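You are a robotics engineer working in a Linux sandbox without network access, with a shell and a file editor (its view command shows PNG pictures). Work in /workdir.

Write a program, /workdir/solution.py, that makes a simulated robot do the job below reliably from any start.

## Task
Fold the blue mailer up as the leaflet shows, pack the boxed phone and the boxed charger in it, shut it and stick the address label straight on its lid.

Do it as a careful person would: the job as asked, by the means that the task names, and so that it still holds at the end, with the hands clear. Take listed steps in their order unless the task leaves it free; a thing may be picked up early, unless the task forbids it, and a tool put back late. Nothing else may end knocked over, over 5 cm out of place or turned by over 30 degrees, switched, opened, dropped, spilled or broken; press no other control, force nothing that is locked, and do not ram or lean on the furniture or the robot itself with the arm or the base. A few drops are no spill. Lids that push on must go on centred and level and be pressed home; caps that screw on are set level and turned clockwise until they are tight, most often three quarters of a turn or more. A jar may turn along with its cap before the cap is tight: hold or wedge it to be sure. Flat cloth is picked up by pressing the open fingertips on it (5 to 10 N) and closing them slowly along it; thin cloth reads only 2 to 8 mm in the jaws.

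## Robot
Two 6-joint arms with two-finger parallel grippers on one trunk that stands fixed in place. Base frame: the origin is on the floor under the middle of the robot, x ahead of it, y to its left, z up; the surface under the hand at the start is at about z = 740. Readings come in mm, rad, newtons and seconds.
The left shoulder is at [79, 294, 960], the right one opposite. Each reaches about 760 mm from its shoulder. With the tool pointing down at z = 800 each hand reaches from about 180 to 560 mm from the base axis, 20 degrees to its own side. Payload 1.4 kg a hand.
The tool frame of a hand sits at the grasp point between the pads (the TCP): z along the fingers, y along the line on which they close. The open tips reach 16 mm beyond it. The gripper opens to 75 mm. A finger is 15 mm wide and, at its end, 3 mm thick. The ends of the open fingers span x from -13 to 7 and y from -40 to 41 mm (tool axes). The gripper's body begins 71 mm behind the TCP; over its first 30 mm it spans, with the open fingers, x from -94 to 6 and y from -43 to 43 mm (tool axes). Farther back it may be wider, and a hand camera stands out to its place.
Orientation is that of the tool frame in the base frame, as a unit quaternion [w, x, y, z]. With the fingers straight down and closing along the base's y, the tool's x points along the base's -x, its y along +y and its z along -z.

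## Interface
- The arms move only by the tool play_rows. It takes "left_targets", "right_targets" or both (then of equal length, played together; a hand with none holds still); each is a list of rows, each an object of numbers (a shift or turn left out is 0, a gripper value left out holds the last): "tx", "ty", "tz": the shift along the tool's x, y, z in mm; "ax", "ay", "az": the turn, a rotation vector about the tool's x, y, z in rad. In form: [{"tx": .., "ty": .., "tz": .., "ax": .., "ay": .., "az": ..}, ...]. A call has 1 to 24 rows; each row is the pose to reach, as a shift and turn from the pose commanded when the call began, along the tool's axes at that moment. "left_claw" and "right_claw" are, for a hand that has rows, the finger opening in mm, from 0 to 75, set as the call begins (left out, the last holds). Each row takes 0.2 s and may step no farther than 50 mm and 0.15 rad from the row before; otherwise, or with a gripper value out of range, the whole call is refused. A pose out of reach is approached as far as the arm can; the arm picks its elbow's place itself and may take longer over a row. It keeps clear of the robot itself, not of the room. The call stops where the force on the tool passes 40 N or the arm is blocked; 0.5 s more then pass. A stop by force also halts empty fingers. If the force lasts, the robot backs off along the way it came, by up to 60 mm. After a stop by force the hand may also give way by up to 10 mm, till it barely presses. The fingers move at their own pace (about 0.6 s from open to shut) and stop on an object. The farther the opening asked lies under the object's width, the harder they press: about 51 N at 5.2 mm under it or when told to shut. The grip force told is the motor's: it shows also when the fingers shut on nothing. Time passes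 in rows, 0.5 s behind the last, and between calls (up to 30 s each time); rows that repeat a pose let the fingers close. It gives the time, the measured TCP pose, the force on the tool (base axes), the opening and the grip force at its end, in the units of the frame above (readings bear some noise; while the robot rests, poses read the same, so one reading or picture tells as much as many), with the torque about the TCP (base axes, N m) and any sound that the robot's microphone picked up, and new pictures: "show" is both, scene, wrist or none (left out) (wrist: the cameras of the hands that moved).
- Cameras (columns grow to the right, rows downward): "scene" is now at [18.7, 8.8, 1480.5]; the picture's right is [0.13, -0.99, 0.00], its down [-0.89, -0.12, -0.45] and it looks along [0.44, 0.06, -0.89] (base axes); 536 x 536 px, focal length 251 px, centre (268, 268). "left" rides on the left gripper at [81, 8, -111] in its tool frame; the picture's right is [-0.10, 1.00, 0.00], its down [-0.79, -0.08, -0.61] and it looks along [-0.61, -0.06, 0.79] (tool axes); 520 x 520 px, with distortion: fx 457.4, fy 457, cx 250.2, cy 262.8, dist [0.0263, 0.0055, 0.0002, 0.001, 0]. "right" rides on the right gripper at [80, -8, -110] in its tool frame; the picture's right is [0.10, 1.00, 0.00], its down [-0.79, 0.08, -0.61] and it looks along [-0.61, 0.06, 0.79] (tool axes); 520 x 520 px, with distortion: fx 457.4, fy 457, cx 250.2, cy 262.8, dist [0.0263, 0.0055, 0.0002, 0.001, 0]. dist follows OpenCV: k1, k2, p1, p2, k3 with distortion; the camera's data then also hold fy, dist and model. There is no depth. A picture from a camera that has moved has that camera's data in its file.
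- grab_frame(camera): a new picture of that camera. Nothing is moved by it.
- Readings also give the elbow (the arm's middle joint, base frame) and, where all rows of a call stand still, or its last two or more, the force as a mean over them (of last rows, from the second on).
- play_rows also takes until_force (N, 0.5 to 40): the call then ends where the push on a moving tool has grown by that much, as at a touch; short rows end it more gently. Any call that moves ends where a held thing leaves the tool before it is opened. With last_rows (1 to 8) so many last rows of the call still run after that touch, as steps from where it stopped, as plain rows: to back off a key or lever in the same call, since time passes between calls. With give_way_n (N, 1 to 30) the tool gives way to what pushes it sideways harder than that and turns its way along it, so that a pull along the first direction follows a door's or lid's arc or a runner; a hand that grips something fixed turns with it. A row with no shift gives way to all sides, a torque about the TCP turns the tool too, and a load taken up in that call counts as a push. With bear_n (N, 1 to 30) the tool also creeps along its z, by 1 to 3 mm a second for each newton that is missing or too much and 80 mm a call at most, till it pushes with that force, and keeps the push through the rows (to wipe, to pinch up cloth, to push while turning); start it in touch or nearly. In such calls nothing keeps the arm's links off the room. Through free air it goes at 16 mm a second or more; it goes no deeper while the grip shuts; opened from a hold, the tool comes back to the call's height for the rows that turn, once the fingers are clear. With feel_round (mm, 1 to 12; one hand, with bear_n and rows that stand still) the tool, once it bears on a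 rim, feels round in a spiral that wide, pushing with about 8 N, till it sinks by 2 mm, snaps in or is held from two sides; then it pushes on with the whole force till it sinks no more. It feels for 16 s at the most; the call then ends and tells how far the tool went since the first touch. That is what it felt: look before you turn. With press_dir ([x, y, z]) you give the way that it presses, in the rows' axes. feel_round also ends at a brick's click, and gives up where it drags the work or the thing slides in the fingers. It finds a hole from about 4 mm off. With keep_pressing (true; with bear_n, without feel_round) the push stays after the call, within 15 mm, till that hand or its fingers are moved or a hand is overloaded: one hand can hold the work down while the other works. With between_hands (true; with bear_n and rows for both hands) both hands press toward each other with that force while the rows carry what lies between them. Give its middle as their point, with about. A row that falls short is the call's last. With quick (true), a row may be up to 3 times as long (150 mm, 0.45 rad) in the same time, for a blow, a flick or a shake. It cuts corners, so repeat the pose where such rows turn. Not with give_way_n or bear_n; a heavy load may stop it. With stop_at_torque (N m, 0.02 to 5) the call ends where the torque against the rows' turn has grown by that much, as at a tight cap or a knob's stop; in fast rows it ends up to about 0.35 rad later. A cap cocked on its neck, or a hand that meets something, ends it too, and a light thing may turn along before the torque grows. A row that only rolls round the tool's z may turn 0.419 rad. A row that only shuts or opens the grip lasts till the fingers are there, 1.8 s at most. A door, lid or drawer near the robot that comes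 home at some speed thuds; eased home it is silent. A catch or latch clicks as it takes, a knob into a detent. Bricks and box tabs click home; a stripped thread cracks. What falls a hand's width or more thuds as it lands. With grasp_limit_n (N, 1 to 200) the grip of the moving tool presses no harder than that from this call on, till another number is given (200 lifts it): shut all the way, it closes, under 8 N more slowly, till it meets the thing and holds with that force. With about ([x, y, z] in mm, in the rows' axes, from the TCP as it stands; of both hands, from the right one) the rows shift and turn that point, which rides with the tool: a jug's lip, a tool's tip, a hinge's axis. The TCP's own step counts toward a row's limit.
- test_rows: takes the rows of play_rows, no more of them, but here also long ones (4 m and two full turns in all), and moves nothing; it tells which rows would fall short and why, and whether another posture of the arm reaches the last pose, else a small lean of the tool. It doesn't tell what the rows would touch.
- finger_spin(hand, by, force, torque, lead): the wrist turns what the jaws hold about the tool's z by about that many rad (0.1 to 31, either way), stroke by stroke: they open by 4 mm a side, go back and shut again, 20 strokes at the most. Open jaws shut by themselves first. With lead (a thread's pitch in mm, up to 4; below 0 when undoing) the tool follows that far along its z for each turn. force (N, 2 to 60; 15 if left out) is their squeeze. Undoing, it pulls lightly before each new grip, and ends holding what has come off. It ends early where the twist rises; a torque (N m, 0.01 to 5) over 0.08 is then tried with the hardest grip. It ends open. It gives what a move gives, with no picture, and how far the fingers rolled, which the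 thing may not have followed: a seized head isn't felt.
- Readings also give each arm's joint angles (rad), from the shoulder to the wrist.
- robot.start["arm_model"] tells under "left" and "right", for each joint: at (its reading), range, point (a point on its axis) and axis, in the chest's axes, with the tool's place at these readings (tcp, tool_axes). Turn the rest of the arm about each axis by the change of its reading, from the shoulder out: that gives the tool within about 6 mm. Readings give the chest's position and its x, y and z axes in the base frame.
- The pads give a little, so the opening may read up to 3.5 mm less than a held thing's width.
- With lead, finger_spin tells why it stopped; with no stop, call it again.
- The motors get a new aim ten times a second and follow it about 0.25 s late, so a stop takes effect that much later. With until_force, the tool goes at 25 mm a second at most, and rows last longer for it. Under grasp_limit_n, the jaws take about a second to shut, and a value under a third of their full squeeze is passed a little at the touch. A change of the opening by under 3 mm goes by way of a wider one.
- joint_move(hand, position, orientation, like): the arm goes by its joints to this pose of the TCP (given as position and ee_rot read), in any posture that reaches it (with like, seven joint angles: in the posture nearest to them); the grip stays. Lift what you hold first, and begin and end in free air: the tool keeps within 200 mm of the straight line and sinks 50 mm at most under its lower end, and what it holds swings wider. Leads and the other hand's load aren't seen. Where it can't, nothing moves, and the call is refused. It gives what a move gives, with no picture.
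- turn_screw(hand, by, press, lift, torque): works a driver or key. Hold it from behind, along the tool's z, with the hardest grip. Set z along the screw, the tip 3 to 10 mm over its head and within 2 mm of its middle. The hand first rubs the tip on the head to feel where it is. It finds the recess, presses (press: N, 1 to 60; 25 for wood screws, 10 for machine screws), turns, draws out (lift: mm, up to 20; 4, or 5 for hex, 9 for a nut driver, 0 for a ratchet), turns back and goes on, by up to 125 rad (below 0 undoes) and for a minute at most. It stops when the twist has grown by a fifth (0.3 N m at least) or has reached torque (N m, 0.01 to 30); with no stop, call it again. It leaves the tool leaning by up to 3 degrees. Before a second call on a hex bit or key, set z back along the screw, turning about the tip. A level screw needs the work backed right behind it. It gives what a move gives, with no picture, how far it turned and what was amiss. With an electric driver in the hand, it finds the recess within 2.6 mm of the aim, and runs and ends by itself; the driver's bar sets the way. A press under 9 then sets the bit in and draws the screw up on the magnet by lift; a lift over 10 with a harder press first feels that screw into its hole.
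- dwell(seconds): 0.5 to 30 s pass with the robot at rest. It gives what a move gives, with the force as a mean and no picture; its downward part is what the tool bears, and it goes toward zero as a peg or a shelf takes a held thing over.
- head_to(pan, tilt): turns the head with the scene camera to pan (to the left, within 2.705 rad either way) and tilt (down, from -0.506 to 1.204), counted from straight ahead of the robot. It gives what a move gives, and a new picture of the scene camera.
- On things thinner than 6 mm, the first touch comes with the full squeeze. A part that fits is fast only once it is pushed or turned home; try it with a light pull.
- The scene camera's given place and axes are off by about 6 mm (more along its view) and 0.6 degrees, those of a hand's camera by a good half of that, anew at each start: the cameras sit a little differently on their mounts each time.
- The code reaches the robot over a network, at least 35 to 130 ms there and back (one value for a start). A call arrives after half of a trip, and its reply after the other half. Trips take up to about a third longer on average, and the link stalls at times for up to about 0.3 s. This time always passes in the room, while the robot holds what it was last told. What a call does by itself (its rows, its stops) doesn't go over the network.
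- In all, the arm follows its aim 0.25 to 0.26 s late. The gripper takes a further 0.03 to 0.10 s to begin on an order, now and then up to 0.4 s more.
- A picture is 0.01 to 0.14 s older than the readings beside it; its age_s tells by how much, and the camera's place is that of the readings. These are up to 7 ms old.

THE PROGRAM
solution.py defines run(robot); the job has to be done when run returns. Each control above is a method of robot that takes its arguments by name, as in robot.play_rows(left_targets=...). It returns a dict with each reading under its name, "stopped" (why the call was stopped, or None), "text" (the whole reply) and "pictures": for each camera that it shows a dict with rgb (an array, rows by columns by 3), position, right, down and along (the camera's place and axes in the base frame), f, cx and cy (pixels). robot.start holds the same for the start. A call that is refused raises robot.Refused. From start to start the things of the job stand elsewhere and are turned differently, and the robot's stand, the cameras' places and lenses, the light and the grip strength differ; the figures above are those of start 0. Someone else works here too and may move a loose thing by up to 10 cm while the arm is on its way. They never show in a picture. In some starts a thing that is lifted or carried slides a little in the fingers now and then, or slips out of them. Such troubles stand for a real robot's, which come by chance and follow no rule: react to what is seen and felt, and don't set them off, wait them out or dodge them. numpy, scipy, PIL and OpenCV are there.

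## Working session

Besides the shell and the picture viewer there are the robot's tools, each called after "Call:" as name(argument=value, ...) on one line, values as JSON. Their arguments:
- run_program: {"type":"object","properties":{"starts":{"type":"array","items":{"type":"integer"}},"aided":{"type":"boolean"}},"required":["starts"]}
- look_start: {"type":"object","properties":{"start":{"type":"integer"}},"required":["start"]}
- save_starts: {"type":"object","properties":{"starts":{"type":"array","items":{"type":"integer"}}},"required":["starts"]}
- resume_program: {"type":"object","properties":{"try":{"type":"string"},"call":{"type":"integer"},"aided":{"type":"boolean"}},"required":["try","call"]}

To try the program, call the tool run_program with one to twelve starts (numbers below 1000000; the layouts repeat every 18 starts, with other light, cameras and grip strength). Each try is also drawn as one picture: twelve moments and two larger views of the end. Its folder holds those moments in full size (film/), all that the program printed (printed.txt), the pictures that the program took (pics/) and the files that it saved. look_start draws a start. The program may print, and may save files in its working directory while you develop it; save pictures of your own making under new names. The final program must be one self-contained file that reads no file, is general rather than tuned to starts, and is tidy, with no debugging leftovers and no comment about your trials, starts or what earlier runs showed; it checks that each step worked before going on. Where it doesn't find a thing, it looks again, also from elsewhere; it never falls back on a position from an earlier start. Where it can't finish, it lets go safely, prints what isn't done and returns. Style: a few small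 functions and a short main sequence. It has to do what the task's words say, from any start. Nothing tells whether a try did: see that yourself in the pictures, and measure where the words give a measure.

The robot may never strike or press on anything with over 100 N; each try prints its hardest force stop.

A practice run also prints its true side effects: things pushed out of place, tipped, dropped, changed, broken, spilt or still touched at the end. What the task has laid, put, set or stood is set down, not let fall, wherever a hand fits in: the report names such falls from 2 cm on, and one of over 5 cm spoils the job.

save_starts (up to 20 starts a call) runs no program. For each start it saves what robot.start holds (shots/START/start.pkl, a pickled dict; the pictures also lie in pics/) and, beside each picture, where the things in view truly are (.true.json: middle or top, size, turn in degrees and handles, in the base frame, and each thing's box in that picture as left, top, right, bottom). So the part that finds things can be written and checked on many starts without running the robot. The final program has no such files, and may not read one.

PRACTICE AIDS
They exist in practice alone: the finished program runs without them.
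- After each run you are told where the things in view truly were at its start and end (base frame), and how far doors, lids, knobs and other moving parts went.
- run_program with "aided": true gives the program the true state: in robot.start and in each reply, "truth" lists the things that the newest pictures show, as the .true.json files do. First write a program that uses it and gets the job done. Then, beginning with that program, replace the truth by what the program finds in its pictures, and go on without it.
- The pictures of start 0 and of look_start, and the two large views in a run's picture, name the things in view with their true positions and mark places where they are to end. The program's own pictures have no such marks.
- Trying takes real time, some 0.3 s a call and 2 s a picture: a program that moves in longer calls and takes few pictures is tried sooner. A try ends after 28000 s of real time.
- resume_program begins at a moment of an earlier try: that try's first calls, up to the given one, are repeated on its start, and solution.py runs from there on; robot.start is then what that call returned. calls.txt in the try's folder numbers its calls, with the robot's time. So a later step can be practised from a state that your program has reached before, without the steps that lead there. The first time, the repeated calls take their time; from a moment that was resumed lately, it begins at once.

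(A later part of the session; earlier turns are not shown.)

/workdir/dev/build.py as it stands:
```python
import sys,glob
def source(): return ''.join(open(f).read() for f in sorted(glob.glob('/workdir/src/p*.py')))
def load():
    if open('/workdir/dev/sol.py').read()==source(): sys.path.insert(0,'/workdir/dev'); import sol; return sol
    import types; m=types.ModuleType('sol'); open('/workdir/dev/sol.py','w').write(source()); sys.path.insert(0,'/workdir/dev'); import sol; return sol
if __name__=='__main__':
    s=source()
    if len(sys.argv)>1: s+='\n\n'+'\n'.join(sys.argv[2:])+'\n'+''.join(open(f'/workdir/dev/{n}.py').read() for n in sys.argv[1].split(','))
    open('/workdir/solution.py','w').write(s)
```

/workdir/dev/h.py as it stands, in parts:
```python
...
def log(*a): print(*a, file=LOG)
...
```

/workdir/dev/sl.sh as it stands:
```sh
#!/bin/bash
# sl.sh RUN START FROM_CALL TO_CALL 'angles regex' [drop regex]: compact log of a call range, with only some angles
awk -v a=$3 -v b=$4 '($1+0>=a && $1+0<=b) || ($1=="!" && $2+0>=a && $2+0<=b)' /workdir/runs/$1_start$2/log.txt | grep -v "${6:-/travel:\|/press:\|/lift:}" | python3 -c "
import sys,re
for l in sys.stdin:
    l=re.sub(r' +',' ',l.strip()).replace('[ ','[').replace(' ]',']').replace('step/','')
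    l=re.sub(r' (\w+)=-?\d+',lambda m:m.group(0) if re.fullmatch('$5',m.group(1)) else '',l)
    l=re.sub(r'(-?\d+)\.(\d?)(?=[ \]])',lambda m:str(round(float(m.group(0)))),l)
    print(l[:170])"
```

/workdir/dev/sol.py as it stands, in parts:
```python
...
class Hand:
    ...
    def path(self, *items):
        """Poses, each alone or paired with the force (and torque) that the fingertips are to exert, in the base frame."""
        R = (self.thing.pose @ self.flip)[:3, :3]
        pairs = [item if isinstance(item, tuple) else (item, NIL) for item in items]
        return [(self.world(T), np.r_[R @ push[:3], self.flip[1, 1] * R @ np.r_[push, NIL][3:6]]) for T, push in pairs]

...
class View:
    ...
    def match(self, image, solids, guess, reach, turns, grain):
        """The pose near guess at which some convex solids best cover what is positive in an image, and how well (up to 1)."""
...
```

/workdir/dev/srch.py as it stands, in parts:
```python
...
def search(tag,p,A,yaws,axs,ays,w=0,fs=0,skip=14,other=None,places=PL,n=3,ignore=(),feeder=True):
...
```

```bash
cd /workdir; cat > dev/ears.py <<'EOF'
import sys,re,glob
# ears.py RUN: per ear: max angle (wall then, tip error) -> rest
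for run in sys.argv[1:]:
  for d in sorted(glob.glob(f'/workdir/runs/{run}_start*')):
    out=[];cur=None
    for l in open(d+'/log.txt'):
        m=re.match(r'=== (\d+) fold the (\w)\w+ (\w)\w+ ear',l)
        if l.startswith('==='):
            if cur and cur[2]:
                b=max(cur[2]); rest=(re.search(rf' {cur[0]}=(-?\d+)',l) or [0,0])[1]; w=(re.search(rf' {cur[1]}=(-?\d+)',l) or [0,0])[1]
                out.append(f'{cur[0]} {b[0]}(w{b[1]} e{b[2]})>{rest} w{w}')
            cur=(m[2]+m[3]+'e',m[3].upper(),[]) if m else None
        m=re.match(r'\s*(\d+) (\S+)\s+([lr]) \[(.*?)\] e\[(.*?)\] w(\d+) g(-?\d+)',l)
        if m and cur:
            g=lambda k:int((re.search(rf' {k}=(-?\d+)',l) or [0,0])[1])
            cur[2].append((g(cur[0]),g(cur[1]),','.join('%.0f'%float(x) for x in m[5].split())))
    print(d.split('start')[-1],' | '.join(out))
EOF
python3 dev/ears.py 096; bash dev/sl.sh 096 61 290 322 '(F|B|lbe)' | cut -c1-150 | tail -22
```

```text
55 lfe 162(w71 e-1,1,-4)>84 w83 | rfe 160(w72 e-1,-1,-4)>83 w83 | rbe 164(w68 e2,-2,-2)>85 w84 | lbe 161(w70 e1,1,-1)>83 w84
56 lfe 161(w70 e0,-0,-2)>83 w82 | rfe 165(w70 e-1,1,-3)>85 w83 | rbe 160(w70 e2,-0,-0)>82 w84 | lbe 157(w71 e2,-0,-1)>81 w84
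58 
59 lfe 169(w59 e2,0,-5)>87 w84 | rfe 170(w69 e-9,-6,-11)>88 w84 | rbe 154(w76 e-7,-5,-9)>79 w83 | lbe 157(w66 e2,1,-5)>80 w83
60 lfe 156(w71 e-0,2,-2)>80 w82 | rfe 162(w69 e-3,-0,-3)>83 w82 | rbe 160(w69 e2,-3,-1)>82 w83 | lbe 157(w64 e4,4,-1)>82 w83
61 lfe 162(w72 e-0,1,-4)>84 w83 | rfe 160(w72 e-0,0,-3)>82 w84 | rbe 166(w66 e3,-2,-2)>86 w83 | lbe 155(w67 e2,-0,1)>79 w83
63 lfe 165(w70 e-2,1,-3)>85 w83 | rfe 158(w71 e-1,-1,-3)>82 w83 | rbe 162(w66 e3,-2,-1)>84 w83 | lbe 157(w69 e0,1,0)>81 w83
64 lfe 162(w71 e0,2,-4)>83 w82 | rfe 159(w70 e-1,0,-2)>81 w82 | rbe 157(w67 e2,-1,-1)>80 w83 | lbe 151(w67 e0,-0,1)>78 w83
66 lfe 163(w71 e-2,1,-3)>84 w84 | rfe 158(w71 e-1,-0,-3)>81 w84 | rbe 164(w70 e2,-2,-3)>85 w84 | lbe 158(w67 e4,2,0)>82 w84
67 lfe 163(w71 e-2,0,-3)>83 w83 | rfe 158(w72 e-0,-0,-3)>82 w84 | rbe 165(w68 e2,-2,-2)>86 w84 | lbe 155(w67 e1,1,-0)>81 w84
69 
70 
294 TRACK ['s', 'r'] err [3 2 0] lfe:80/84 rt:4/-0 B:83/83 rbe:87/86 (1.1s)
300 TRACK ['s', 'r'] err [2 0 0] lfe:80/84 ro:-4/0 rt:3/-0 (0.3s)
307 fold_ear:1224 l [79 114 18] e[-1 -1 -2] w0 g43 r4 | M[377 10 -1] F=79 lbe=-7 B=83
308 fold_ear:1225 l [67 124 17] e[-3 2 -3] w0 g43 r15 | M[377 10 -1] F=79 lbe=-7 B=83
309 fold_ear/follow:553 l [48 126 18] e[-4 1 -2] w0 g42 r13 | M[377 10 -1] F=79 lbe=16 B=83
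310 fold_ear/follow:553 l [36 120 20] e[0 0 -2] w0 g43 r7 | M[377 10 -1] F=79 lbe=37 B=83
311 fold_ear/follow:553 l [24 107 25] e[-2 -2 0] w0 g43 r6 | M[377 10 -1] F=79 lbe=66 B=83
312 fold_ear/follow:553 l [22 93 28] e[-2 -2 0] w0 g43 r5 | M[377 10 -1] F=79 lbe=87 B=82
313 fold_ear:1228 l [44 63 28] e[2 0 1] w0 g43 r8 | M[377 10 -1] F=79 lbe=155 B=67
314 fold_ear:1229 l [3 85 72] e[1 2 0] w0 g43 r4 | M[377 10 -1] F=79 lbe=79 B=67
318 fold_ear/right_wall:1240 l [54 121 122] e[0 -1 0] w0 g44 r12 | M[377 10 0] F=79 lbe=79 B=88
319 fold_ear/right_wall:1241 l [73 164 137] e[1 2 0] w0 g44 r3 | M[377 10 0] F=79 lbe=79 B=83
```

```bash
cd /workdir; cat > dev/seats.py <<'EOF'
import sys,re,glob
# seats.py RUN..: each seat_wall: grips of the tries, D = drag with top angle after it, click
for run in sys.argv[1:]:
  for d in sorted(glob.glob(f'/workdir/runs/{run}_start*')):
    out=[]
    for l in open(d+'/log.txt'):
        m=re.match(r'\s*(\d+) (\S+)\s+([lr]) \[(.*?)\] e\[(.*?)\] w(\d+) g(-?\d+) r(\d+)',l)
        if 'click' in l and out: out.append('CLICK')
        if ('TRACK' in l or l.startswith('===')) and out: print(d.split('start')[-1],' '.join(out)); out=[]
        if not m or 'seat_wall:' not in m[2]: continue
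        h=m[3]; g=lambda k:int((re.search(rf' {k}=(-?\d+)',l) or [0,0])[1])
        if not out: out.append(f"{h} F{g('F')} B{g('B')} t{g(h+'t')}")
        if int(m[6])<11 and int(m[7])>5: out.append((f"D{g(h+'t')}" if int(m[8])>15 else f"g{m[7]}"))
EOF
python3 dev/seats.py 095 096 | cut -c1-150
```

```text
36 l F81 B81 t78 g27 g33 g13 D77 g14 g33 g16 D79 CLICK g17 g39
36 r F82 B82 t83 g31 g17 CLICK D82 g18 g38
37 l F81 B80 t12 g30 g27 g27 g27 D0 g14 g19 D0 g19 g18 D0 g14 g18 D0 g18 g24 D0 g20 g14 D0 g14 g18 D0 g18
37 l F83 B84 t0
37 l F82 B84 t0
37 l F83 B84 t0
39 l F82 B82 t84 g10 g27 D73 g27 g16 CLICK D82 g16 g38
39 r F82 B82 t86 g8 g31 g11 CLICK D85 g11 g37
42 l F85 B82 t0
42 l F85 B83 t3
42 l F85 B83 t3 g18 D3 g14 g17 D3 g15 g18 D3 g20 g18 D3 g14 g23 D3 g20 g18 D3 g15 g15 D3 g14 g23 D3 g20 g18 D3 g15 g18 D3 g16
42 l F86 B83 t3
44 l F61 B59 t3
44 l F83 B83 t85 g33 g12 CLICK D84 g13 g42
44 r F84 B83 t90 g9 g22 CLICK D82 g22 g44
45 l F85 B85 t11 D10 g6
45 l F80 B83 t8
45 l F81 B83 t8
45 l F81 B83 t8 g34 g32 g31 g21 D8 g15 g26 D8 g21 g26 D8 g10 g19 D8 g20 g25 D8 g25 g28 g28
47 l F59 B82 t47 g16 g14
47 l F81 B82 t82 g23 g14 CLICK D80 g14 g39
47 r F82 B81 t81
47 r F82 B82 t82 g13 g23 D80 CLICK g23 g43
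49 l F82 B84 t137
49 l F81 B84 t70
49 l F81 B84 t70
49 l F80 B84 t69
50 l F83 B81 t78 g24 g14 D76 g14 g15 CLICK D84 g16 g40
50 r F83 B83 t85 g10 g32 g11 CLICK D85 g12 g39
52 l F81 B81 t77 g17 g13 D72 g13 g11 D75 g12 g16 CLICK D82 g16 g42
52 r F82 B82 t9 g19 D3 g14 g19 D3 g19 g19 D3 g18 g18 D3 g19 g24 D3 g24 g24 D3 g25 g25 D3 g25 g25 D3 g26 g25 D3 g25 g25 D3 g25
52 r F85 B82 t3
52 r F83 B82 t3
52 r F83 B82 t3
55 l F82 B82 t80 g13 g32 g33 g34 g34 g18 D78 g18 g16 CLICK D80 g16 g41
55 r F82 B82 t86 g16 g14 CLICK D84 g14 g41
56 l F81 B80 t71 g14 g34 g34 g34 g34 g36 g33 g34 g34 g34 g34
56 l F82 B82 t58 g11 g34 g12 D70 g13 g33 g34 g36 g12 D72 g13 g35 g21 D64 g21 g13 D71 g14 g34
56 l F82 B82 t58 g12 g16 D74 g16 g15 D76 g16 g16 D79 g16 g34 g28 g17 CLICK D80 g18 g41
56 r F82 B82 t86 g12 g32 g15 CLICK D84 g16 g40
59 l F83 B78 t68 g16 g32 g12 D62 g12 g30 g34 g20 D63 g20 g33 g34 g22 D62 g23 g32 g30
59 l F84 B81 t55 g9 g33 g16 D70 g17 g32 g32 g35 g15 D71 g16 g32 g34 g14 D70 g14 g31
59 l F84 B80 t57 g12 g34 g32 g31 g32 g34 g32 g32 g19 D66 g20 g33 g32
59 l F84 B80 t57 g8 g33 g9 D68 g10 g31 g32 g34 g15 D68 g16 g32 g35 g32 g34
60 l F78 B79 t66 g14 g33 g27 D60 g26 g32 g31 g38 g34 g32 g32 g29 g34
60 l F80 B80 t54 g34 g15 D65 g16 g36 g37 g35 g36 g10 D66 g11 g36 g38 g35 g35
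60 l F80 B80 t54 g12 g37 g35 g35 g36 g37 g35 g36 g36 g36 g34
60 l F81 B81 t54 g33 g37 g36 g35 g36 g18 D65 g20 g9 D66 g9 g36 g35 g14 D66 g15 g37
61 l F82 B78 t65 g22 g35 g32 g31 g30 g33 g35 g34 g34 g35 g36
61 l F82 B80 t55 g36 g37 g36 g36 g36 g37 g36 g26 D61 g26 g38 g17 D66 g18 g38
61 l F82 B80 t55 g35 g16 D63 g18 g37 g37 g13 D68 g14 g36 g13 D67 g16 g38 g37 g27 D61 g27 g32
61 l F82 B80 t55 g19 g37 g36 g36 g36 g35 g37 g36 g35 g36 g25 D61 g25
63 l F82 B79 t70 g10 g12 D65 g12 g12 D68 g13 g40 g12 D68 g12 g39 g13 D70 g12 g12 D69 g13 g39 g38 g39
63 l F82 B81 t57 g32 g37 g14 D72 g15 g40 g17 D71 g18 g40 g13 D72 g14 g12 D72 g14 g40 g18 D70 g18 g13 D70 g14
63 l F82 B81 t59 g14 g14 D72 g15 g10 D71 g11 g39 g34 g41 g13 D71 g14 g14 D71 g14 g39 g14 D70 g14 g12 D68 g13
63 l F82 B81 t59 g25 g13 D72 g14 g13 D73 g14 g40 g36 g38 g11 D72 g12 g12 D72 g12 g37 g16 D71 g18 g14 D71 g15
64 l F80 B76 t60 g21 g26 D59 g24 g26 D60 g26 g30 g32 g19 D61 g19 g8 g10 g9 g30 g35 g32 g32
64 l F81 B80 t54 g29 g32 g32 g33 g33 g35 g32 g32 g35 g22 D61 g23 g35
64 l F81 B79 t54 g11 g34 g32 g31 g32 g25 D61 g25 g14 D64 g15 g34 g17 D62 g18 g12 D66 g14 g34
64 l F81 B80 t54 g29 g31 g32 g32 g31 g36 g34 g29 g33 g33 g32
66 l F82 B82 t81 g25 g37 g13 CLICK D82 g14 g45
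66 r F82 B82 t86 g9 g20 CLICK D81 g22 g45
67 l F82 B81 t79 g13 g35 g15 D78 g16 g35 g17 CLICK D81 g18 g41
67 r F82 B82 t83 g13 g33 g13 CLICK D83 g13 g40
```

```bash
cd /workdir; grep -n "===\|TROUBLE\|MOVED\|REFUSED\|  !" runs/096_start70/log.txt | cut -c1-200 | head -30; grep -n "TRACK\|find " runs/096_start70/log.txt | cut -c1-140 | head -50
```

```text
33:=== 0 start the front wall (call 63, clock 135, real 160, cpu 23) M[413 56 36.0] 
45:   MOVED 82 boxed phone [ 326. -315.  749.] -> [ 315. -375.  749.] -24.0
61:   MOVED 105 boxed charger [ 474. -217.  750.] -> [ 496. -282.  750.] 163.0
105:   MOVED 163 boxed charger [ 496. -282.  750.] -> [ 523. -284.  750.] 163.0
171:=== 1 raise the back wall (call 245, clock 443, real 404, cpu 46) M[374 -17 2.0] F=20
196:=== 2 fold the back wall (call 278, clock 508, real 458, cpu 52) M[371 -27 -2.2] F=13 B=38
219:   ! 309 ['stopped in row 3 (left hand): the force on the tool passed its limit at 40 N (the readings are from after the stop); the commanded pose is now the measured one']
228:   MOVED 314 address label [451. 334. 815.] -> [453. 337. 830.] -66.0
234:   MOVED 318 address label [454. 337. 831.] -> [ 433.   75. 1064.] 70.0
237:   MOVED 322 address label [ 424.   78. 1064.] -> [ 441.   75. 1059.] 104.0
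239:   MOVED 323 address label [ 441.   75. 1059.] -> [ 381.   52. 1057.] 49.0
242:   MOVED 327 address label [ 372.   57. 1057.] -> [ 350.  363. 1087.] 8.0
245:   MOVED 329 address label [ 349.  362. 1087.] -> [ 114.  598. 1087.] 114.0
246:   MOVED 330 address label [ 114.  598. 1087.] -> [ 107.  580. 1071.] 69.0
252:   MOVED 338 boxed phone [ 315. -375.  749.] -> [ 312. -403.  749.] -25.0
258:   MOVED 343 address label [ 107.  580. 1071.] -> [ 403.   77. 1025.] -131.0
260:   MOVED 346 address label [ 403.   77. 1025.] -> [ 320.  363. 1071.] -24.0
263:   MOVED 348 address label [ 317.  361. 1070.] -> [  98.  567. 1067.] 51.0
265:   MOVED 351 address label [ 100.  564. 1067.] -> [ 312.  340. 1074.] -5.0
266:   MOVED 352 address label [ 312.  340. 1074.] -> [ 318.  365. 1068.] -32.0
267:   MOVED 353 address label [ 318.  365. 1068.] -> [372. 234. 796.] -15.0
268:   MOVED 354 address label [372. 234. 796.] -> [369. 237. 784.] -19.0
277:   MOVED 363 address label [370. 243. 777.] -> [429. 261. 773.] -1.0
280:   MOVED 364 address label [429. 261. 773.] -> [409. 265. 741.] -29.0
338:   TROUBLE it does not work
351:=== stop fold the back wall FAILED Trouble('it does not work') M[389 -18 -2.0] F=14 B=65 Lid=-23 [{'name': 'address label', 'centre': [409.0, 265.0, 740.0], 'size': [60.0, 80.0, 0.0], 'yaw': -29.0
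1:      find scene phone [ 316.3 -308.   740. ] 67 score 0.74
2:      find scene charger [ 465.2 -212.3  740. ] 75 score 0.81
3:      find scene label [447.1 342.3 815. ] 24 score 0.89
27:      find scene phone [ 321.8 -319.8  740. ] 66 score 0.75
28:      find scene charger [ 472.4 -223.5  740. ] 74 score 0.80
29:      find scene label [453.5 337.4 815. ] 24 score 0.87
32: 63   TRACK ['s', 'l', 'r'] err [-1.1 0.5 -0.0]  (0.7s)
34: 66   TRACK ['s', 'l', 'r'] err [-1.2 0.6 -0.0]  (0.7s)
37:      find scene phone [ 321.8 -319.8  740. ] 66 score 0.75
38:      find scene charger [ 472.7 -222.5  740. ] 74 score 0.80
51: 89   TRACK ['s', 'l', 'r'] err [-0.7 0.6 -0.1]  (0.4s)
54:      find scene phone [ 310.7 -380.2  740. ] 66 score 0.75
67:112   TRACK ['s', 'l', 'r'] err [-0.8 0.2 -0.1]  (0.5s)
70:      find scene charger [ 494.1 -289.5  740. ] 74 score 0.80
72:123   TRACK ['s', 'l'] err [-0.6 0.0 -0.4] lw:4/0 (0.3s)
74:127   TRACK ['s', 'r'] err [-0.7 0.6 0.5] lw:4/0 (0.3s)
91:142   TRACK ['s', 'l', 'r'] err [-0.9 -0.1 0.4]  (0.6s)
94:147   TRACK ['s', 'l', 'r'] err [-0.8 -0.1 0.5]  (0.4s)
97:      find scene phone [ 310.3 -381.1  740. ] 66 score 0.74
98:      find scene charger [ 494.1 -289.5  740. ] 74 score 0.80
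111:170   TRACK ['s', 'l', 'r'] err [-1.3 -0.0 0.4]  (0.4s)
114:      find scene charger [ 521.8 -290.9  740. ] 73 score 0.82
116:180   TRACK ['s', 'l'] err [-1.5 0.2 -0.3] F:3/0 lw:4/0 (0.3s)
118:183   TRACK ['s', 'r'] err [-2.7 0.6 0.5]  (0.3s)
135:198   TRACK ['s', 'l', 'r'] err [-0.8 -0.1 -0.3] Lid:3/-0 (0.4s)
137:201   TRACK ['s', 'l'] err [-0.6 -0.8 -0.3]  (0.2s)
146:213   TRACK ['s', 'l', 'r'] err [-0.7 0.0 0.0] F:-0/0 (0.8s)
148:216   TRACK ['s', 'l'] err [-0.6 -0.6 -0.3]  (0.3s)
159:230   TRACK ['s', 'l', 'r'] err [-0.8 -0.0 0.3] F:10/9 (0.8s)
161:233   TRACK ['s', 'l'] err [-0.6 -0.7 -0.4]  (0.3s)
170:245   TRACK ['s', 'l', 'r'] err [-0.7 -0.6 -0.2] F:22/20 (0.8s)
173:249   TRACK ['s', 'r'] err [-0.3 -1.6 -0.1]  (0.3s)
195:278   TRACK ['s', 'l'] err [-0.4 -1.3 -0.5] F:12/13 rt:3/-0 B:38/38 (1.9s)
209:294   TRACK ['s', 'l'] err [-1.7 -0.4 -0.2] rt:3/-0 B:64/75 Lid:-3/-20 (1.2s)
214:302   TRACK ['s', 'l'] err [-0.9 0.2 -0.1] lbe:3/-0 rt:4/-0 B:68/75 Lid:-9/-20 (0.3s)
216:306   TRACK ['s', 'r'] err [-1.6 -0.2 -0.2] lbe:3/-0 B:69/75 rbe:4/-1 Lid:-11/-20 (0.3s)
236:321   TRACK ['s', 'l', 'r'] err [-1.3 -0.4 -0.6] rt:3/-0 B:70/75 (0.7s)
241:326   TRACK ['s', 'l', 'r'] err [-1.8 -0.6 -0.5] B:70/75 (0.4s)
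247:      find scene phone [ 310.7 -380.2  740. ] 66 score 0.75
248:      find scene charger [ 521.3 -291.4  740. ] 73 score 0.81
259:345   TRACK ['s', 'l', 'r'] err [-1.7 -0.3 -0.5]  (0.4s)
264:      find scene phone [ 308.  -410.6  740. ] 64 score 0.75
270:356   TRACK ['s', 'l'] err [-2.0 0.1 -0.6] rt:3/-0 (0.3s)
272:359   TRACK ['s', 'r'] err [-1.9 0.1 -0.7]  (0.3s)
291:374   TRACK ['s', 'l', 'r'] err [-0.4 -0.2 -0.5] ro:-3/0 rt:4/-0 B:68/71 (0.7s)
293:377   TRACK ['s', 'r'] err [-2.1 -0.3 0.4] B:65/68 (0.3s)
311:400   TRACK ['s', 'l'] err [-0.7 -1.8 -0.3] ro:-3/-0 rt:4/-0 B:65/67 (0.8s)
324:416   TRACK ['s', 'l'] err [-0.8 -2.1 -0.0] lfe:-3/0 ro:-3/-0 rt:4/-0 B:64/65 Tk:4/0 (1.0s)
337:432   TRACK ['s', 'l'] err [-0.5 -2.0 -0.2] lfe:-3/0 ro:-3/-0 rt:4/-0 B:64/65 Tk:4/0 (0.9s)
```

```bash
cd /workdir; sed -n '/^def find_thing/,$p' src/p3_see.py
```

```text
def find_thing(view, thing, guess, reach, turned):
    """The pose of a good or the label within reach of a guess, and how well it fits."""
    pose, _ = match_thing(view, thing, guess, reach, range(-turned, turned + 1, 10), 4)
    pose, _ = match_thing(view, thing, pose, 12, range(-12, 13, 3), 2)
    return match_thing(view, thing, pose, 4, range(-3, 4), 1 if view.name == 'scene' else .5)


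def find_closely(cell, thing, hand):
    """Find a thing anew with a hand's camera; returns how far it lies from where it was thought to be."""
    pose, score = find_thing(View(cell, hand), thing, thing.pose, 130, 40)
    if score < .4:
        raise Trouble(f'the {thing.name} is not where it was')
    moved, thing.pose = gap(pose, thing.pose) @ [1, 60], pose
    return moved


def find_room(cell, view):
    """Measure the table's corner, its front edge and the foot of the leaflet that stands across the corner."""
    middle = on_table(*cell.mailer.pose[:2, 3])
    plan = view.plan(view.table + view.card, middle, 130, 5) > .5
    plan = cv2.morphologyEx(cv2.morphologyEx(np.uint8(plan), cv2.MORPH_CLOSE, np.ones((3, 3))), cv2.MORPH_OPEN, np.ones((7, 7)))
    parts = cv2.connectedComponents(plan)[1]
    y, x = (np.array(np.nonzero(parts == parts[130, 130])) - 130) * 5 + middle[1::-1, 3:]
    left, right = np.percentile(x + y, 99.8), np.percentile(x - y, 99.8)
    cell.corner, cell.front = ((left + right) / 2, (left - right) / 2), np.percentile(x, 1)
    cell.leaflet = np.median([x[np.abs(y - cell.corner[1] - side) < 10].max() for side in range(-100, 101, 20)])


def packed_pose(box, good, yaw=90):
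    """Where a good is to lie in the box: the charger goes on top of the phone."""
    return box @ frame(turn(Z, yaw), [-3, 0, 3 + GOODS['phone'][2] * (good.name == 'charger')])


def places(cell, thing):
    """Where to seek a good or the label, its final place first: a pose, and how far off and how much turned it may lie."""
    box, near, far, y = cell.mailer.pose, cell.front - 30, cell.leaflet - 25, cell.corner[1]
    if thing is cell.label:
        return ([(box @ frame(p=[0, LABEL_SPOT, LID_TOP]), 60, 40)] * int(cell.angles['lid'] > 70)
                + [(shift(on_table(near + 200, y + 370), z=FEEDER_TOP), 160, 50)])
    return [(packed_pose(box, thing), 40, 30)] * (len(cell.seated) == 2) + [(on_table((near + far) / 2, y - 330), (far - near) / 2, 90)]


def find_loose(cell, view):
    """Find the goods and the label in a view from the head, unless they are known; returns those that are still missing."""
    for thing in (*cell.goods, cell.label):
        for place in places(cell, thing):
            pose, score = (None, 0) if thing.sure else find_thing(view, thing, *place)
            if score > .55:
                offset = apply(inv(cell.mailer.pose), pose[:3, 3])
                thing.pose, thing.sure, thing.placed = pose, True, len(cell.seated) == 2 and (np.abs(offset[:2]) < [45, 80]).all()
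    if cell.label.sure and not cell.label.placed:
        cell.feeder = cell.label.pose
    return [thing.name for thing in (*cell.goods, cell.label) if not thing.sure]


def seek(cell, find):
    """Look from the head, with the arms out of the way, and if need be with the head turned, until find misses nothing."""
    pan, dip = cell.robot.start['head pan, tilt']
    fold_away(cell, -1.2)
    view = View(cell, 'scene')
    missing = find(cell, view)
    if missing:
        for aside, up in ((-.4, 0), (.4, 0), (0, .25)):
            cell.robot.head_to(pan=pan + aside, tilt=dip - up)
            missing = missing and find(cell, View(cell, 'scene'))
        cell.robot.head_to(pan=pan, tilt=dip)
    fold_away(cell, 0)
    if missing:
        raise Trouble(f"the {' and the '.join(missing)} cannot be found")
    return view


def guesses(cell, name):
    """The angles to try for a panel in doubt; the three of a side wall go together, and the lid with its flap."""
    if name[0] == 'outer':
        return [{name: outer, ('top', name[1]): top, ('inner', name[1]): inner} for outer in range(0, 91, 6)
                for top, inner in ((0, 0), (0, 20), (0, 40), (20, 45), (40, 55), (45, 75))]
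    if name == 'lid':
        return ([{name: lid, 'tuck': tuck} for lid in range(0, 93, 7) for tuck in (30, 50, 70, 88, 105)]
                + [{'back': back, name: 182 - back, 'tuck': back - 3} for back in (82, 85, 88, 91)])
    return [{name: angle} for angle in (range(82, 93, 3) if cell.seated and name in ENDS else range(-15, 125, 5))]


def track(cell, views, doubt=()):
    """The mailer's pose and angles that fit the views best; the angles in doubt are sought over their whole range."""
    def refine(start, angles, reaches):
        def state(x):
            pose = start @ frame(turn(Z, x[2]), [*x[:2], 0])
            cameras = [inv(view.camera @ twist(nudge)) @ pose for view, nudge in zip(views, x[len(own):].reshape(-1, 6))]
            return pose, {name: angle + change for (name, angle), change in zip(angles.items(), x[3:])}, cameras

        def misses(x):
            _, now, cameras = state(x)
            frames = panel_frames(now)
            return np.concatenate([found.misses(T @ frames) for found, T in zip(edges, cameras)])

        own = [10, 10, 3] + [.01 if name in fixed else 10 if name in doubt else 3 if angle else .01 for name, angle in angles.items()]
        spread = np.r_[own, np.tile(CAMERA_SPREAD, len(views))]
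        x = 0 * spread
        for reach in reaches:
            _, now, cameras = state(x)
            edges = [view.edges(T, now, view.reach(reach)) for view, T in zip(views, cameras)]
            x = improve(misses, x, spread, .3, reach / 2)
        return state(x)

    def likeness(cameras, angles):
        return sum(view.edges(T, angles, view.reach(2)).support + view.cover(T, angles) for view, T in zip(views, cameras))

    def fit(start):
        pose, angles, cameras = refine(start, cell.angles, (4, 3))
        for name in angles:
            if name in doubt and name not in fixed + ['tuck'] * ('lid' in doubt):
                angles.update(max(guesses(cell, name), key=lambda guess: likeness(cameras, {**angles, **guess})))
        pose, angles, cameras = refine(pose, angles, (3, 2, 2))
        return likeness(cameras, angles) - 15 * (gap(pose, cell.mailer.pose)[0] > 8), pose, angles

    fixed = [(name, side) for name in SEATED for side in cell.seated]
    starts = [cell.mailer.pose, match_mailer(views[0], cell.angles, cell.mailer.pose, 120, range(-40, 41, 4))[0]]
    _, pose, angles = max(map(fit, starts[:1 + (gap(*starts) @ [1, 100] > 8)]), key=lambda option: option[0])
    return pose, {name: round(angle, 1) for name, angle in angles.items()}


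def stand_by(cell, hand):
    """Take a hand to where its camera sees the mailer from the side, out of the other hand's way."""
    s, target, space = SIDE[hand], cell.mailer.pose[:3, 3] + [15, 0, 45], Space(cell, hand, 75)
    options = sorted(((yaw, to_x, to_y, far) for yaw in (-95, -80, -65, -45, -20, 10) for to_x in (0, -15, -30) for to_y in (22, 10, -5)
                      for far in (420, 360, 300)), key=lambda option: np.abs(np.subtract(option, (-95, 0, 22, 420))) @ [1, 1, 2, 1])
    poses = (aim_camera(hand, target, tilt(yaw * s, to_x, to_y * s), far) for yaw, to_x, to_y, far in options)
    T = next((T for T in poses if space.ease([T]) > 8), cell.arms[hand].goal)
    if gap(T, cell.arms[hand].goal)[0] > 15 or cell.arms[hand].width < 70:
        travel(cell, hand, T, 75)


def look(cell, doubt=()):
    """Find the mailer and its angles anew, with the head's camera and those of the free hands, and whatever else has been handled."""
    free = [hand for hand in SIDE if not cell.held or hand != cell.held[0]]
    for hand in sorted(free, key=lambda hand: cell.arms[hand].goal[2, 3]):
        stand_by(cell, hand)
    cell.mailer.pose, cell.angles = track(cell, [View(cell, name) for name in ['scene', *free]], doubt)
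    if not cell.held and not all(thing.sure for thing in (*cell.goods, cell.label)):
        for hand in SIDE:
            park(cell, hand)
        seek(cell, find_loose)


def has_moved(cell, hand):
    """Whether somebody has moved the mailer while a hand was on its way; if so, its new pose is noted."""
    pose = track(cell, [View(cell, 'scene'), View(cell, hand)])[0]
    moved = gap(pose, cell.mailer.pose) @ [1, 100] > 10
    if moved:
        cell.mailer.pose = pose
    return moved


def approach(hand, T, jaws):
    """Go to a pose near the mailer, and make sure that it is still there."""
    hand.travel(T, jaws)
    if not hand.cell.held and has_moved(hand.cell, hand.name):
        raise Trouble('the mailer has moved')


# ---------------------------------------------------------------- calibration

def calibration_poses(cell, hand, count=10):
    """Poses of a hand over the working place, as unlike as can be, from which its camera sees much of the flat blank."""
    start, s, chance = cell.robot.start, SIDE[hand], np.random.default_rng(0)
    mount, space = inv(read_tool(start, hand)) @ camera_frame(start['pictures'][hand]), Space(cell, hand, 75)
    outline, good = apply(cell.mailer.pose, EDGE_POINT[EDGE_CREASE == 0][::2]), []
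    for yaw, to_x, to_y, x, y, z in chance.uniform([-100, -30, -15, -100, -100, 70], [100, 20, 45, 100, 200, 190], (700, 6)):
        T = at(apply(cell.place, [x, y * s, z]), tilt(yaw * s, to_x, to_y * s))
        u, v = project(start['pictures'][hand], apply(inv(T @ mount), outline)).T
        shown = ((np.abs(u - 260) < np.where(v < 190, 240, 90)) & (v > 20) & (v < 390)).sum()
        if shown > 50 and margin(hand, T) > .15 and space.room(ik(hand, T)).min() > 20:
            good.append((shown, T))
    poses = [T for _, T in sorted(good, key=lambda option: -option[0])[:max(40, len(good) // 2)]]
    joints, chosen = np.array([ik(hand, T) for T in poses]) * [2, 2, 2, 1.5, 1.5, 1], [0]
    while len(chosen) < count:
        chosen.append(cdist(joints, joints[chosen]).min(1).argmax())
    return sorted((poses[k] for k in chosen), key=lambda T: ik(hand, T)[5])


def settle_view(view, T, reaches):
    """Move one view's camera until the flat blank's outline fits; returns the edges and their median miss."""
    flat, x = dict.fromkeys(PANELS, 0), np.zeros(6)
    frames = panel_frames(flat)
    for reach in reaches:
        edges = view.edges(twist(x) @ T, flat, reach)
        x = improve(lambda x: edges.misses(twist(x) @ T @ frames), x, 20 * CAMERA_SPREAD, .2, max(1, reach / 4))
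    return edges, np.median(np.abs(np.r_[edges.misses(twist(x) @ T @ frames), 9]))


def calibrate(cell, views):
    """Fit the arms' errors, the head camera's and the blank's pose to views of the flat blank."""
    def state(x):
        errors = dict(zip(('left', 'right', 'scene', 'blank'), np.split(x, np.cumsum([len(ERROR_SPREAD)] * 2 + [6]))))
        errors.update({hand: errors[hand] + ERROR_MEAN for hand in SIDE})
        return errors, start @ frame(turn(Z, x[-1]), [*x[-3:-1], 0])

    def misses(x):
        errors, pose = state(x)
        return np.concatenate([found.misses(inv(found.view.placed(errors[found.view.name])) @ pose @ frames) for found in edges])

    start, frames = cell.mailer.pose, panel_frames({})
    spread = np.r_[ERROR_SPREAD, ERROR_SPREAD, 4, 4, 6, .008, .008, .008, 10, 10, 2] + 1e-9
    x = 0 * spread
    fits = [settle_view(view, inv(view.camera) @ match_mailer(view, {}, start, 60, range(-9, 10, 3))[0],
                        (3, 2, 2) if view.name == 'scene' else (20, 12, 8, 5, 3)) for view in views]
    for scales in ((30, 6, 2), (1.5, 1)):
        edges = [found for found, miss in fits if miss < .6 and len(found.pixels) > 30]
        weight = np.concatenate([np.full(len(found.pixels), (30 if found.view.name == 'scene' else 8) / len(found.pixels)) for found in edges])
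        for scale in scales:
            x = improve(misses, x, spread, weight, scale)
        errors, pose = state(x)
        fits = [settle_view(view, inv(view.placed(errors[view.name])) @ pose, (2, 2) if view.name == 'scene' else (6, 3, 3)) for view in views]
    cell.mailer.pose, cell.scene_error = pose, errors['scene']
    for hand, arm in cell.arms.items():
        arm.error = errors[hand]
        arm.goal = true_tool(hand, arm.goal_q, arm.way, arm.error)
    return np.median(np.abs(misses(x))), len(edges)
```

```bash
cd /workdir; sed -n 196,240p runs/096_start70/log.txt | sed 's/  */ /g; s/\[ /[/g' | cut -c1-175; ls runs/096_start70/film | head -20; python3 - <<'EOF'
import sys; sys.path.insert(0,'/workdir/dev')
import pickle
for l in open('/workdir/dev/off.py'): print(l.rstrip()[:200])
EOF
```

```text
=== 2 fold the back wall (call 278, clock 508, real 458, cpu 52) M[371 -27 -2.2] F=13 B=38
280 travel/travel:480 l [211.2 105.1 78.7] e[-2. -2.5 0. ] w0 g41 r9 | M[371 -27 -2.0] F=13 B=38
281 step/fold_back:1199 l [212.4 45.5 78.7] e[-0.7 -0.1 0.1] w0 g41 r7 | M[371 -27 -3.0] t1 F=13 B=38
283 step/fold_back:1200 l [-3. 29.6 91. ] e[-13.6 6.2 -10.9] w0 g41 r5 | M[321 -28 11.0] F=13 B=92 Lid=4
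284 step/fold_back:1201 l [9.4 14.5 68.4] e[-4.8 -5.5 22.3] w0 g41 r12 | M[305 -31 15.0] t1 F=13 B=79 Lid=6
285 fold_back/bear_down:1081 l [-3.5 13.8 72.2] e[-12.8 -0.8 3.8] w0 g41 r7 | M[305 -31 15.0] t2 F=13 ro=2 B=84 Lid=4 Tk=-2
286 fold_back/bear_down:1081 l [-26.6 19.1 68.9] e[-23.2 5.3 -3.3] w0 g41 r13 | M[302 -32 16.0] F=13 B=99 Lid=-9 Tk=-7
287 fold_back/bear_down:1081 l [-61.5 20.1 52.2] e[-34.8 1. -16.7] w0 g41 r10 | M[302 -32 16.0] F=14 B=136 rbe=-2 Lid=-46 Tk=-11
288 fold_back/bear_down:1081 l [-71.7 18.9 45. ] e[-10.2 -1.2 -7.2] w0 g41 r14 | M[302 -32 16.1] F=14 lbe=-11 B=142 rbe=-11 Lid=-48 Tk=-11
289 step/fold_back:1203 l [-66.4 13. 48.4] e[5.3 -6. 3.4] w0 g41 r5 | M[302 -32 16.3] F=14 lbe=-13 B=142 rbe=-13 Lid=-50 Tk=-9
290 step/fold_back:1204 l [89.4 46.5 169. ] e[-0.2 1.5 -2.2] w0 g41 r11 | M[302 -32 16.0] F=14 B=75 Lid=-20
291 stand_by/travel:479 l [49.2 41.8 239.3] e[-0.4 -1.3 -1.8] w0 g41 r6 | M[302 -32 16.0] F=14 B=75 Lid=-20
292 stand_by/travel:480 l [6. 194.1 232.8] e[-1.1 0.7 -0.5] w75 g0 r9 | M[302 -32 16.0] F=14 B=75 Lid=-20
294 TRACK ['s', 'l'] err [-1.7 -0.4 -0.2] rt:3/-0 B:64/75 Lid:-3/-20 (1.2s)
295 release/lift:548 r [22.8 -204.6 28.5] e[2. 1. 1.8] w66 g0 r3 | M[302 -32 16.0] F=14 B=75 Lid=-20
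296 stand_by/travel:479 r [23.3 -205.5 29.2] e[2.5 0.1 2.5] w66 g0 r2 | M[302 -32 16.0] F=14 B=75 Lid=-20
297 stand_by/travel:480 r [-36. -188.2 234.6] e[0.7 1.9 1.3] w75 g0 r4 | M[302 -32 16.0] F=14 B=75 Lid=-20
300 travel/travel:480 l [-0.9 238.9 20.4] e[-0.9 -1.1 0.4] w0 g38 r2 | M[302 -32 15.9] F=14 B=75 Lid=-20
302 TRACK ['s', 'l'] err [-0.9 0.2 -0.1] lbe:3/-0 rt:4/-0 B:68/75 Lid:-9/-20 (0.3s)
304 travel/travel:480 r [-2. -239.2 18.4] e[-2. 0.8 -1.6] w0 g41 r3 | M[302 -32 16.0] F=14 B=75 Lid=-20
306 TRACK ['s', 'r'] err [-1.6 -0.2 -0.2] lbe:3/-0 B:69/75 rbe:4/-1 Lid:-11/-20 (0.3s)
308 slide_mailer/together:1051 l [2.2 239.7 3.7] e[2.2 -0.3 -2.3] w0 g37 r4 | M[302 -32 16.0] F=14 B=75 Lid=-20
308 slide_mailer/together:1051 r [-2.1 -240.5 5.3] e[-2.1 -0.5 -0.7] w0 g40 r4 | M[302 -32 16.0] F=14 B=75 Lid=-20
 ! 309 ['stopped in row 3 (left hand): the force on the tool passed its limit at 40 N (the readings are from after the stop); the commanded pose is now the measured one']
310 slide_mailer/together:1051 l [0.3 234.4 1.3] e[0.3 8.4 1.3] w0 g0 r4 | M[300 -30 16.0] F=14 B=75 Lid=-20
310 slide_mailer/together:1051 r [-3.4 -222.9 -0.1] e[-3.4 3.1 -0.1] w0 g41 r7 | M[300 -30 16.0] F=14 B=75 Lid=-20
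311 slide_mailer/together:1051 l [147. 195.8 2.9] e[7. -16.9 2.9] w0 g0 r5 | M[332 -42 8.0] F=14 B=75 Lid=-20
311 slide_mailer/together:1051 r [28.5 -210.1 1.3] e[11.5 12.1 1.3] w0 g41 r3 | M[332 -42 8.0] F=14 B=75 Lid=-20
312 line_up/slide_mailer:1065 l [141.8 205.1 0.6] e[1.8 -7.5 0.6] w0 g0 r4 | M[332 -42 8.0] F=14 B=75 Lid=-20
312 line_up/slide_mailer:1065 r [18.4 -215.7 0.9] e[1.5 6.6 0.9] w0 g41 r2 | M[332 -42 8.0] F=14 B=75 Lid=-20
313 line_up/slide_mailer:1065 l [140.8 207.7 0.5] e[0.8 -4.9 0.5] w0 g0 r4 | M[332 -42 8.0] F=14 B=75 Lid=-20
313 line_up/slide_mailer:1065 r [17.5 -217.9 0.5] e[0.6 4.4 0.5] w0 g40 r3 | M[332 -42 8.0] F=14 B=75 Lid=-20
 MOVED 314 address label [451. 334. 815.] -> [453. 337. 830.] -66.0
314 slide_mailer/together:1051 l [5.3 239.6 27.4] e[5.3 -4.4 2.4] w0 g0 r3 | M[333 -43 8.0] F=14 B=75 Lid=-20
314 slide_mailer/together:1051 r [3.1 -242.6 27. ] e[3.1 1.4 2. ] w0 g41 r2 | M[333 -43 8.0] F=14 B=75 Lid=-20
315 stand_by/travel:479 r [3.3 -242.6 27. ] e[3.3 1.4 2. ] w0 g41 r3 | M[333 -43 8.0] F=14 B=75 Lid=-20
316 stand_by/travel:480 r [16.2 -193.7 237.1] e[-0.2 -0.8 3.9] w75 g0 r3 | M[333 -43 8.0] F=14 B=75 Lid=-21
317 stand_by/travel:479 l [5.5 241.5 27.3] e[5.5 -2.5 2.3] w0 g0 r3 | M[333 -43 8.0] F=14 B=75 Lid=-21
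 MOVED 318 address label [454. 337. 831.] -> [433. 75. 1064.] 70.0
318 stand_by/travel:480 l [16.4 192.6 236.1] e[-0. -0.3 2.8] w75 g0 r4 | M[333 -43 8.0] F=14 B=75 Lid=-21
321 TRACK ['s', 'l', 'r'] err [-1.3 -0.4 -0.6] rt:3/-0 B:70/75 (0.7s)
 MOVED 322 address label [424. 78. 1064.] -> [441. 75. 1059.] 104.0
322 stand_by/travel:480 r [-9.3 -196.3 235.9] e[-0.6 -2.9 2.6] w75 g0 r7 | M[333 -43 8.0] F=14 B=75 Lid=-21
 MOVED 323 address label [441. 75. 1059.] -> [381. 52. 1057.] 49.0
323 stand_by/travel:480 l [39. 189.5 234.9] e[-2.3 0.4 1.6] w75 g0 r6 | M[333 -43 8.0] F=14 B=75 Lid=-21
00_0s.png
01_74s.png
02_135s.png
03_216s.png
04_337s.png
05_396s.png
06_478s.png
07_548s.png
08_635s.png
09_728s.png
10_777s.png
11_824s.png
"""offline helpers: revive dumped views / states"""
import build,pickle,glob,sys,time,os; S=build.load(); from sol import *
np.set_printoptions(precision=1,suppress=True,linewidth=200)
def records(path):
    with open(path,'rb') as f:
        while f.peek(1): yield pickle.load(f)
def revive(d,start):
    v=View.__new__(View); v.__dict__.update(d); v.sort(*table_tint(start['pictures'][v.name])); return v
class Rob:
    def __init__(s,start): s.start=start
def calibrated(run):
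    d=next(records(f'/workdir/runs/{run}/cal.pkl')); c=Cell(Rob(d['start'])); views=[revive(v,d['start']) for v in d['views']]
    c.mailer.pose=d['pose']; return c,views,d
def state(run,k=99):
    al=list(records(f'/workdir/runs/{run}/states.pkl')); st=[s for s in al if s['k']==k][-1]
    start=next((s['start'] for s in al if s['start']),None) or (next(records(f'/workdir/runs/{run}/cal.pkl'))['start'] if os.path.exists(f'/workdir/runs/{run}/cal.pkl') else pickle.load(open('/workdir
    cell=Cell(Rob(start)); d=pickle.loads(st['cell']); d.pop('robot')
    for h,a in d.pop('arms').items(): cell.arms[h].__dict__.update(a)
    for t,x in zip([cell.mailer,cell.label,*cell.goods],[d.pop('mailer'),d.pop('label'),*d.pop('goods')]): t.__dict__.update(x)
    cell.__dict__.update(d); return cell,st
```

```bash
cd /workdir; sed -n 171,195p runs/096_start70/log.txt | sed 's/  */ /g; s/\[ /[/g' | cut -c1-150; for s in 55 56 58 59 60 61 63 64 66 67 70; do echo -n "$s: "; awk '/^=== 1 /,/^=== 5 /' runs/096_start$s/log.txt | grep "^===\|raise_back/press\|hold/press" | sed 's/  */ /g; s/\[ /[/g' | python3 -c "
import sys,re
o=[]
for l in sys.stdin:
    if l.startswith('==='): o.append('| '+l.split()[1]+' '+re.search(r'M\[.*?\]',l)[0])
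    else:
        m=re.search(r'e\[(.*?)\] w(\d+) g(-?\d+) r(\d+)',l)
        if int(m[4])>14: o.append('e%s r%s'%(','.join('%.0f'%float(x) for x in m[1].split()),m[4]))
print(' '.join(o)[:260])"; done
```

```text
=== 1 raise the back wall (call 245, clock 443, real 404, cpu 46) M[374 -17 2.0] F=20
247 travel/travel:480 r [-65.5 -1.7 34. ] e[-2.9 -1.7 -3.1] w74 g0 r3 | M[374 -17 1.8] F=20
249 TRACK ['s', 'r'] err [-0.3 -1.6 -0.1] (0.3s)
251 step/raise_back:1132 r [-62.3 0.7 36.4] e[0.3 0.7 -0.7] w74 g0 r3 | M[374 -17 1.8] F=20
252 step/raise_back:1133 r [-65.1 0.2 12. ] e[-2.5 0.2 -0.1] w74 g0 r10 | M[373 -17 1.8] t12 F=12
254 travel/travel:480 l [231.1 103.9 10.3] e[-2.4 -1.1 -1.2] w0 g43 r1 | M[373 -17 1.8] t12 F=12
256 step/raise_back:1135 l [234.2 102. 12.6] e[0.8 -3. 1.1] w0 g42 r1 | M[373 -17 1.8] t12 F=12
257 step/raise_back:1136 l [231.3 57.5 15.1] e[1.4 3.5 -3.8] w0 g43 r10 | M[374 -20 0.8] t12 F=12
258 step/raise_back:1137 r [-67.8 -0.9 2.2] e[-5.5 -0.9 -4.8] w74 g0 r21 | M[375 -20 0.6] F=8 B=9 Lid=6
259 step/raise_back:1138 l [57.9 46.4 165.8] e[-6.6 1.4 -5.4] w0 g43 r8 | M[376 -24 -1.4] F=8 B=88 Lid=8 Tk=-2
260 step/raise_back:1139 l [206. 48. 87.8] e[-1.7 2.9 -1.1] w0 g44 r3 | M[376 -24 -1.4] F=8 B=38
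261 raise_back/lift:548 r [-64.2 -5.4 26.8] e[3.1 -1.9 -0.5] w74 g0 r3 | M[374 -24 -1.3] F=13 B=38
262 travel/travel:479 r [0.4 -196.8 31.8] e[-1.2 -1.9 -0.6] w74 g0 r2 | M[374 -25 -1.0] F=13 B=38
263 travel/travel:480 r [1.1 -206.6 32.6] e[-0.9 -1.6 -0.4] w65 g0 r4 | M[374 -25 -1.0] F=13 B=38
265 raise_back/press:539 r [4.3 -206. 10.3] e[2.3 -1. 1.3] w65 g0 r3 | M[374 -25 -1.0] F=13 B=38
266 raise_back/press:540 r [-5.7 -207.3 -2.4] e[-7.7 -2.3 -5.4] w66 g0 r16 | M[374 -25 -1.0] F=13 B=38
267 raise_back/press:544 r [1.6 -206.2 15.7] e[-0.4 -1.2 0.7] w66 g0 r3 | M[374 -25 -1.0] F=13 B=38
269 raise_back/press:539 r [6.2 -204.7 8.5] e[-1.2 -1.3 -0.5] w66 g0 r4 | M[374 -25 -1.0] F=13 B=38
270 raise_back/press:540 r [-4.8 -206.9 -2.8] e[-12.2 -3.6 -5.8] w65 g0 r15 | M[373 -25 -2.0] F=13 B=37
271 raise_back/press:544 r [7.6 -204.8 14.9] e[0.3 -1.4 -0.1] w66 g0 r4 | M[373 -25 -2.0] F=13 B=37
273 raise_back/press:539 r [12.7 -203.6 8.8] e[0.6 -1.6 -0.2] w66 g0 r2 | M[373 -25 -2.0] F=13 B=37
274 raise_back/press:540 r [-0.3 -206.1 -3.1] e[-12.4 -4.1 -6.1] w65 g0 r15 | M[371 -26 -2.0] F=13 B=36
275 stand_by/travel:479 l [166.1 133.3 149.7] e[-1.4 -1.2 -0.9] w0 g44 r9 | M[371 -27 -2.0] F=13 B=38
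276 stand_by/travel:480 l [20.9 191. 233.3] e[-1.5 -1.3 0.1] w75 g0 r7 | M[371 -27 -2.2] F=13 B=38
278 TRACK ['s', 'l'] err [-0.4 -1.3 -0.5] F:12/13 rt:3/-0 B:38/38 (1.9s)
55: | 1 M[366 65 5.0] e-3,-4,1 r19 | 2 M[372 54 3.5] | 3 M[372 54 3.3] | 4 M[372 54 3.3] | 5 M[372 54 3.5]
56: | 1 M[386 37 1.0] e-4,-2,1 r21 | 2 M[387 33 -1.3] | 3 M[387 33 -1.1] | 4 M[385 33 -0.7] | 5 M[386 33 -1.1]
58: | 1 M[384 30 -2.0] e-4,-1,0 r19 | 2 M[384 27 -3.4] | 3 M[383 27 -3.6] | 4 M[383 29 -3.2] | stop M[382 29 -4.0]
59: | 1 M[358 67 4.0] e-7,-2,-1 r18 e-6,-3,-2 r17 | 2 M[359 61 1.9] | 3 M[352 61 3.3] | 4 M[351 61 3.4] | 5 M[350 61 3.4]
60: | 1 M[354 59 1.0] e-5,-5,-0 r19 e-4,-4,0 r21 | 2 M[355 54 -0.9] | 3 M[355 54 -0.8] | 4 M[354 54 -0.7] | 5 M[354 54 -1.0]
61: | 1 M[375 12 1.0] e-4,-4,2 r22 | 2 M[377 10 -0.7] | 3 M[376 10 -0.4] | 4 M[376 10 -0.1] | 5 M[377 10 -0.5]
63: | 1 M[341 -15 1.0] e-4,-3,2 r23 | 2 M[342 -19 -1.0] | 3 M[342 -19 -1.0] | 4 M[343 -19 -1.3] | 5 M[344 -19 -1.1]
64: | 1 M[371 9 -1.0] e-5,-3,-2 r17 e-6,-3,-2 r18 | 2 M[371 5 -2.6] | 3 M[370 5 -2.2] | 4 M[370 5 -2.5] | 5 M[370 5 -2.5]
66: | 1 M[366 41 0.0] e-4,-4,-0 r19 | 2 M[366 36 -1.9] | 3 M[366 36 -1.9] | 4 M[366 36 -1.9] | 5 M[366 36 -1.9]
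67: | 1 M[369 40 2.0] e-4,-4,-1 r20 | 2 M[372 35 -1.1] | 3 M[371 35 -1.0] | 4 M[371 35 -1.0] | 5 M[371 35 -1.0]
70: | 1 M[374 -17 2.0] e-8,-2,-5 r16 e-12,-4,-6 r15 e-12,-4,-6 r15 | 2 M[371 -27 -2.2] e-8,-1,-4 r15 | stop M[389 -18 -2.0]
```

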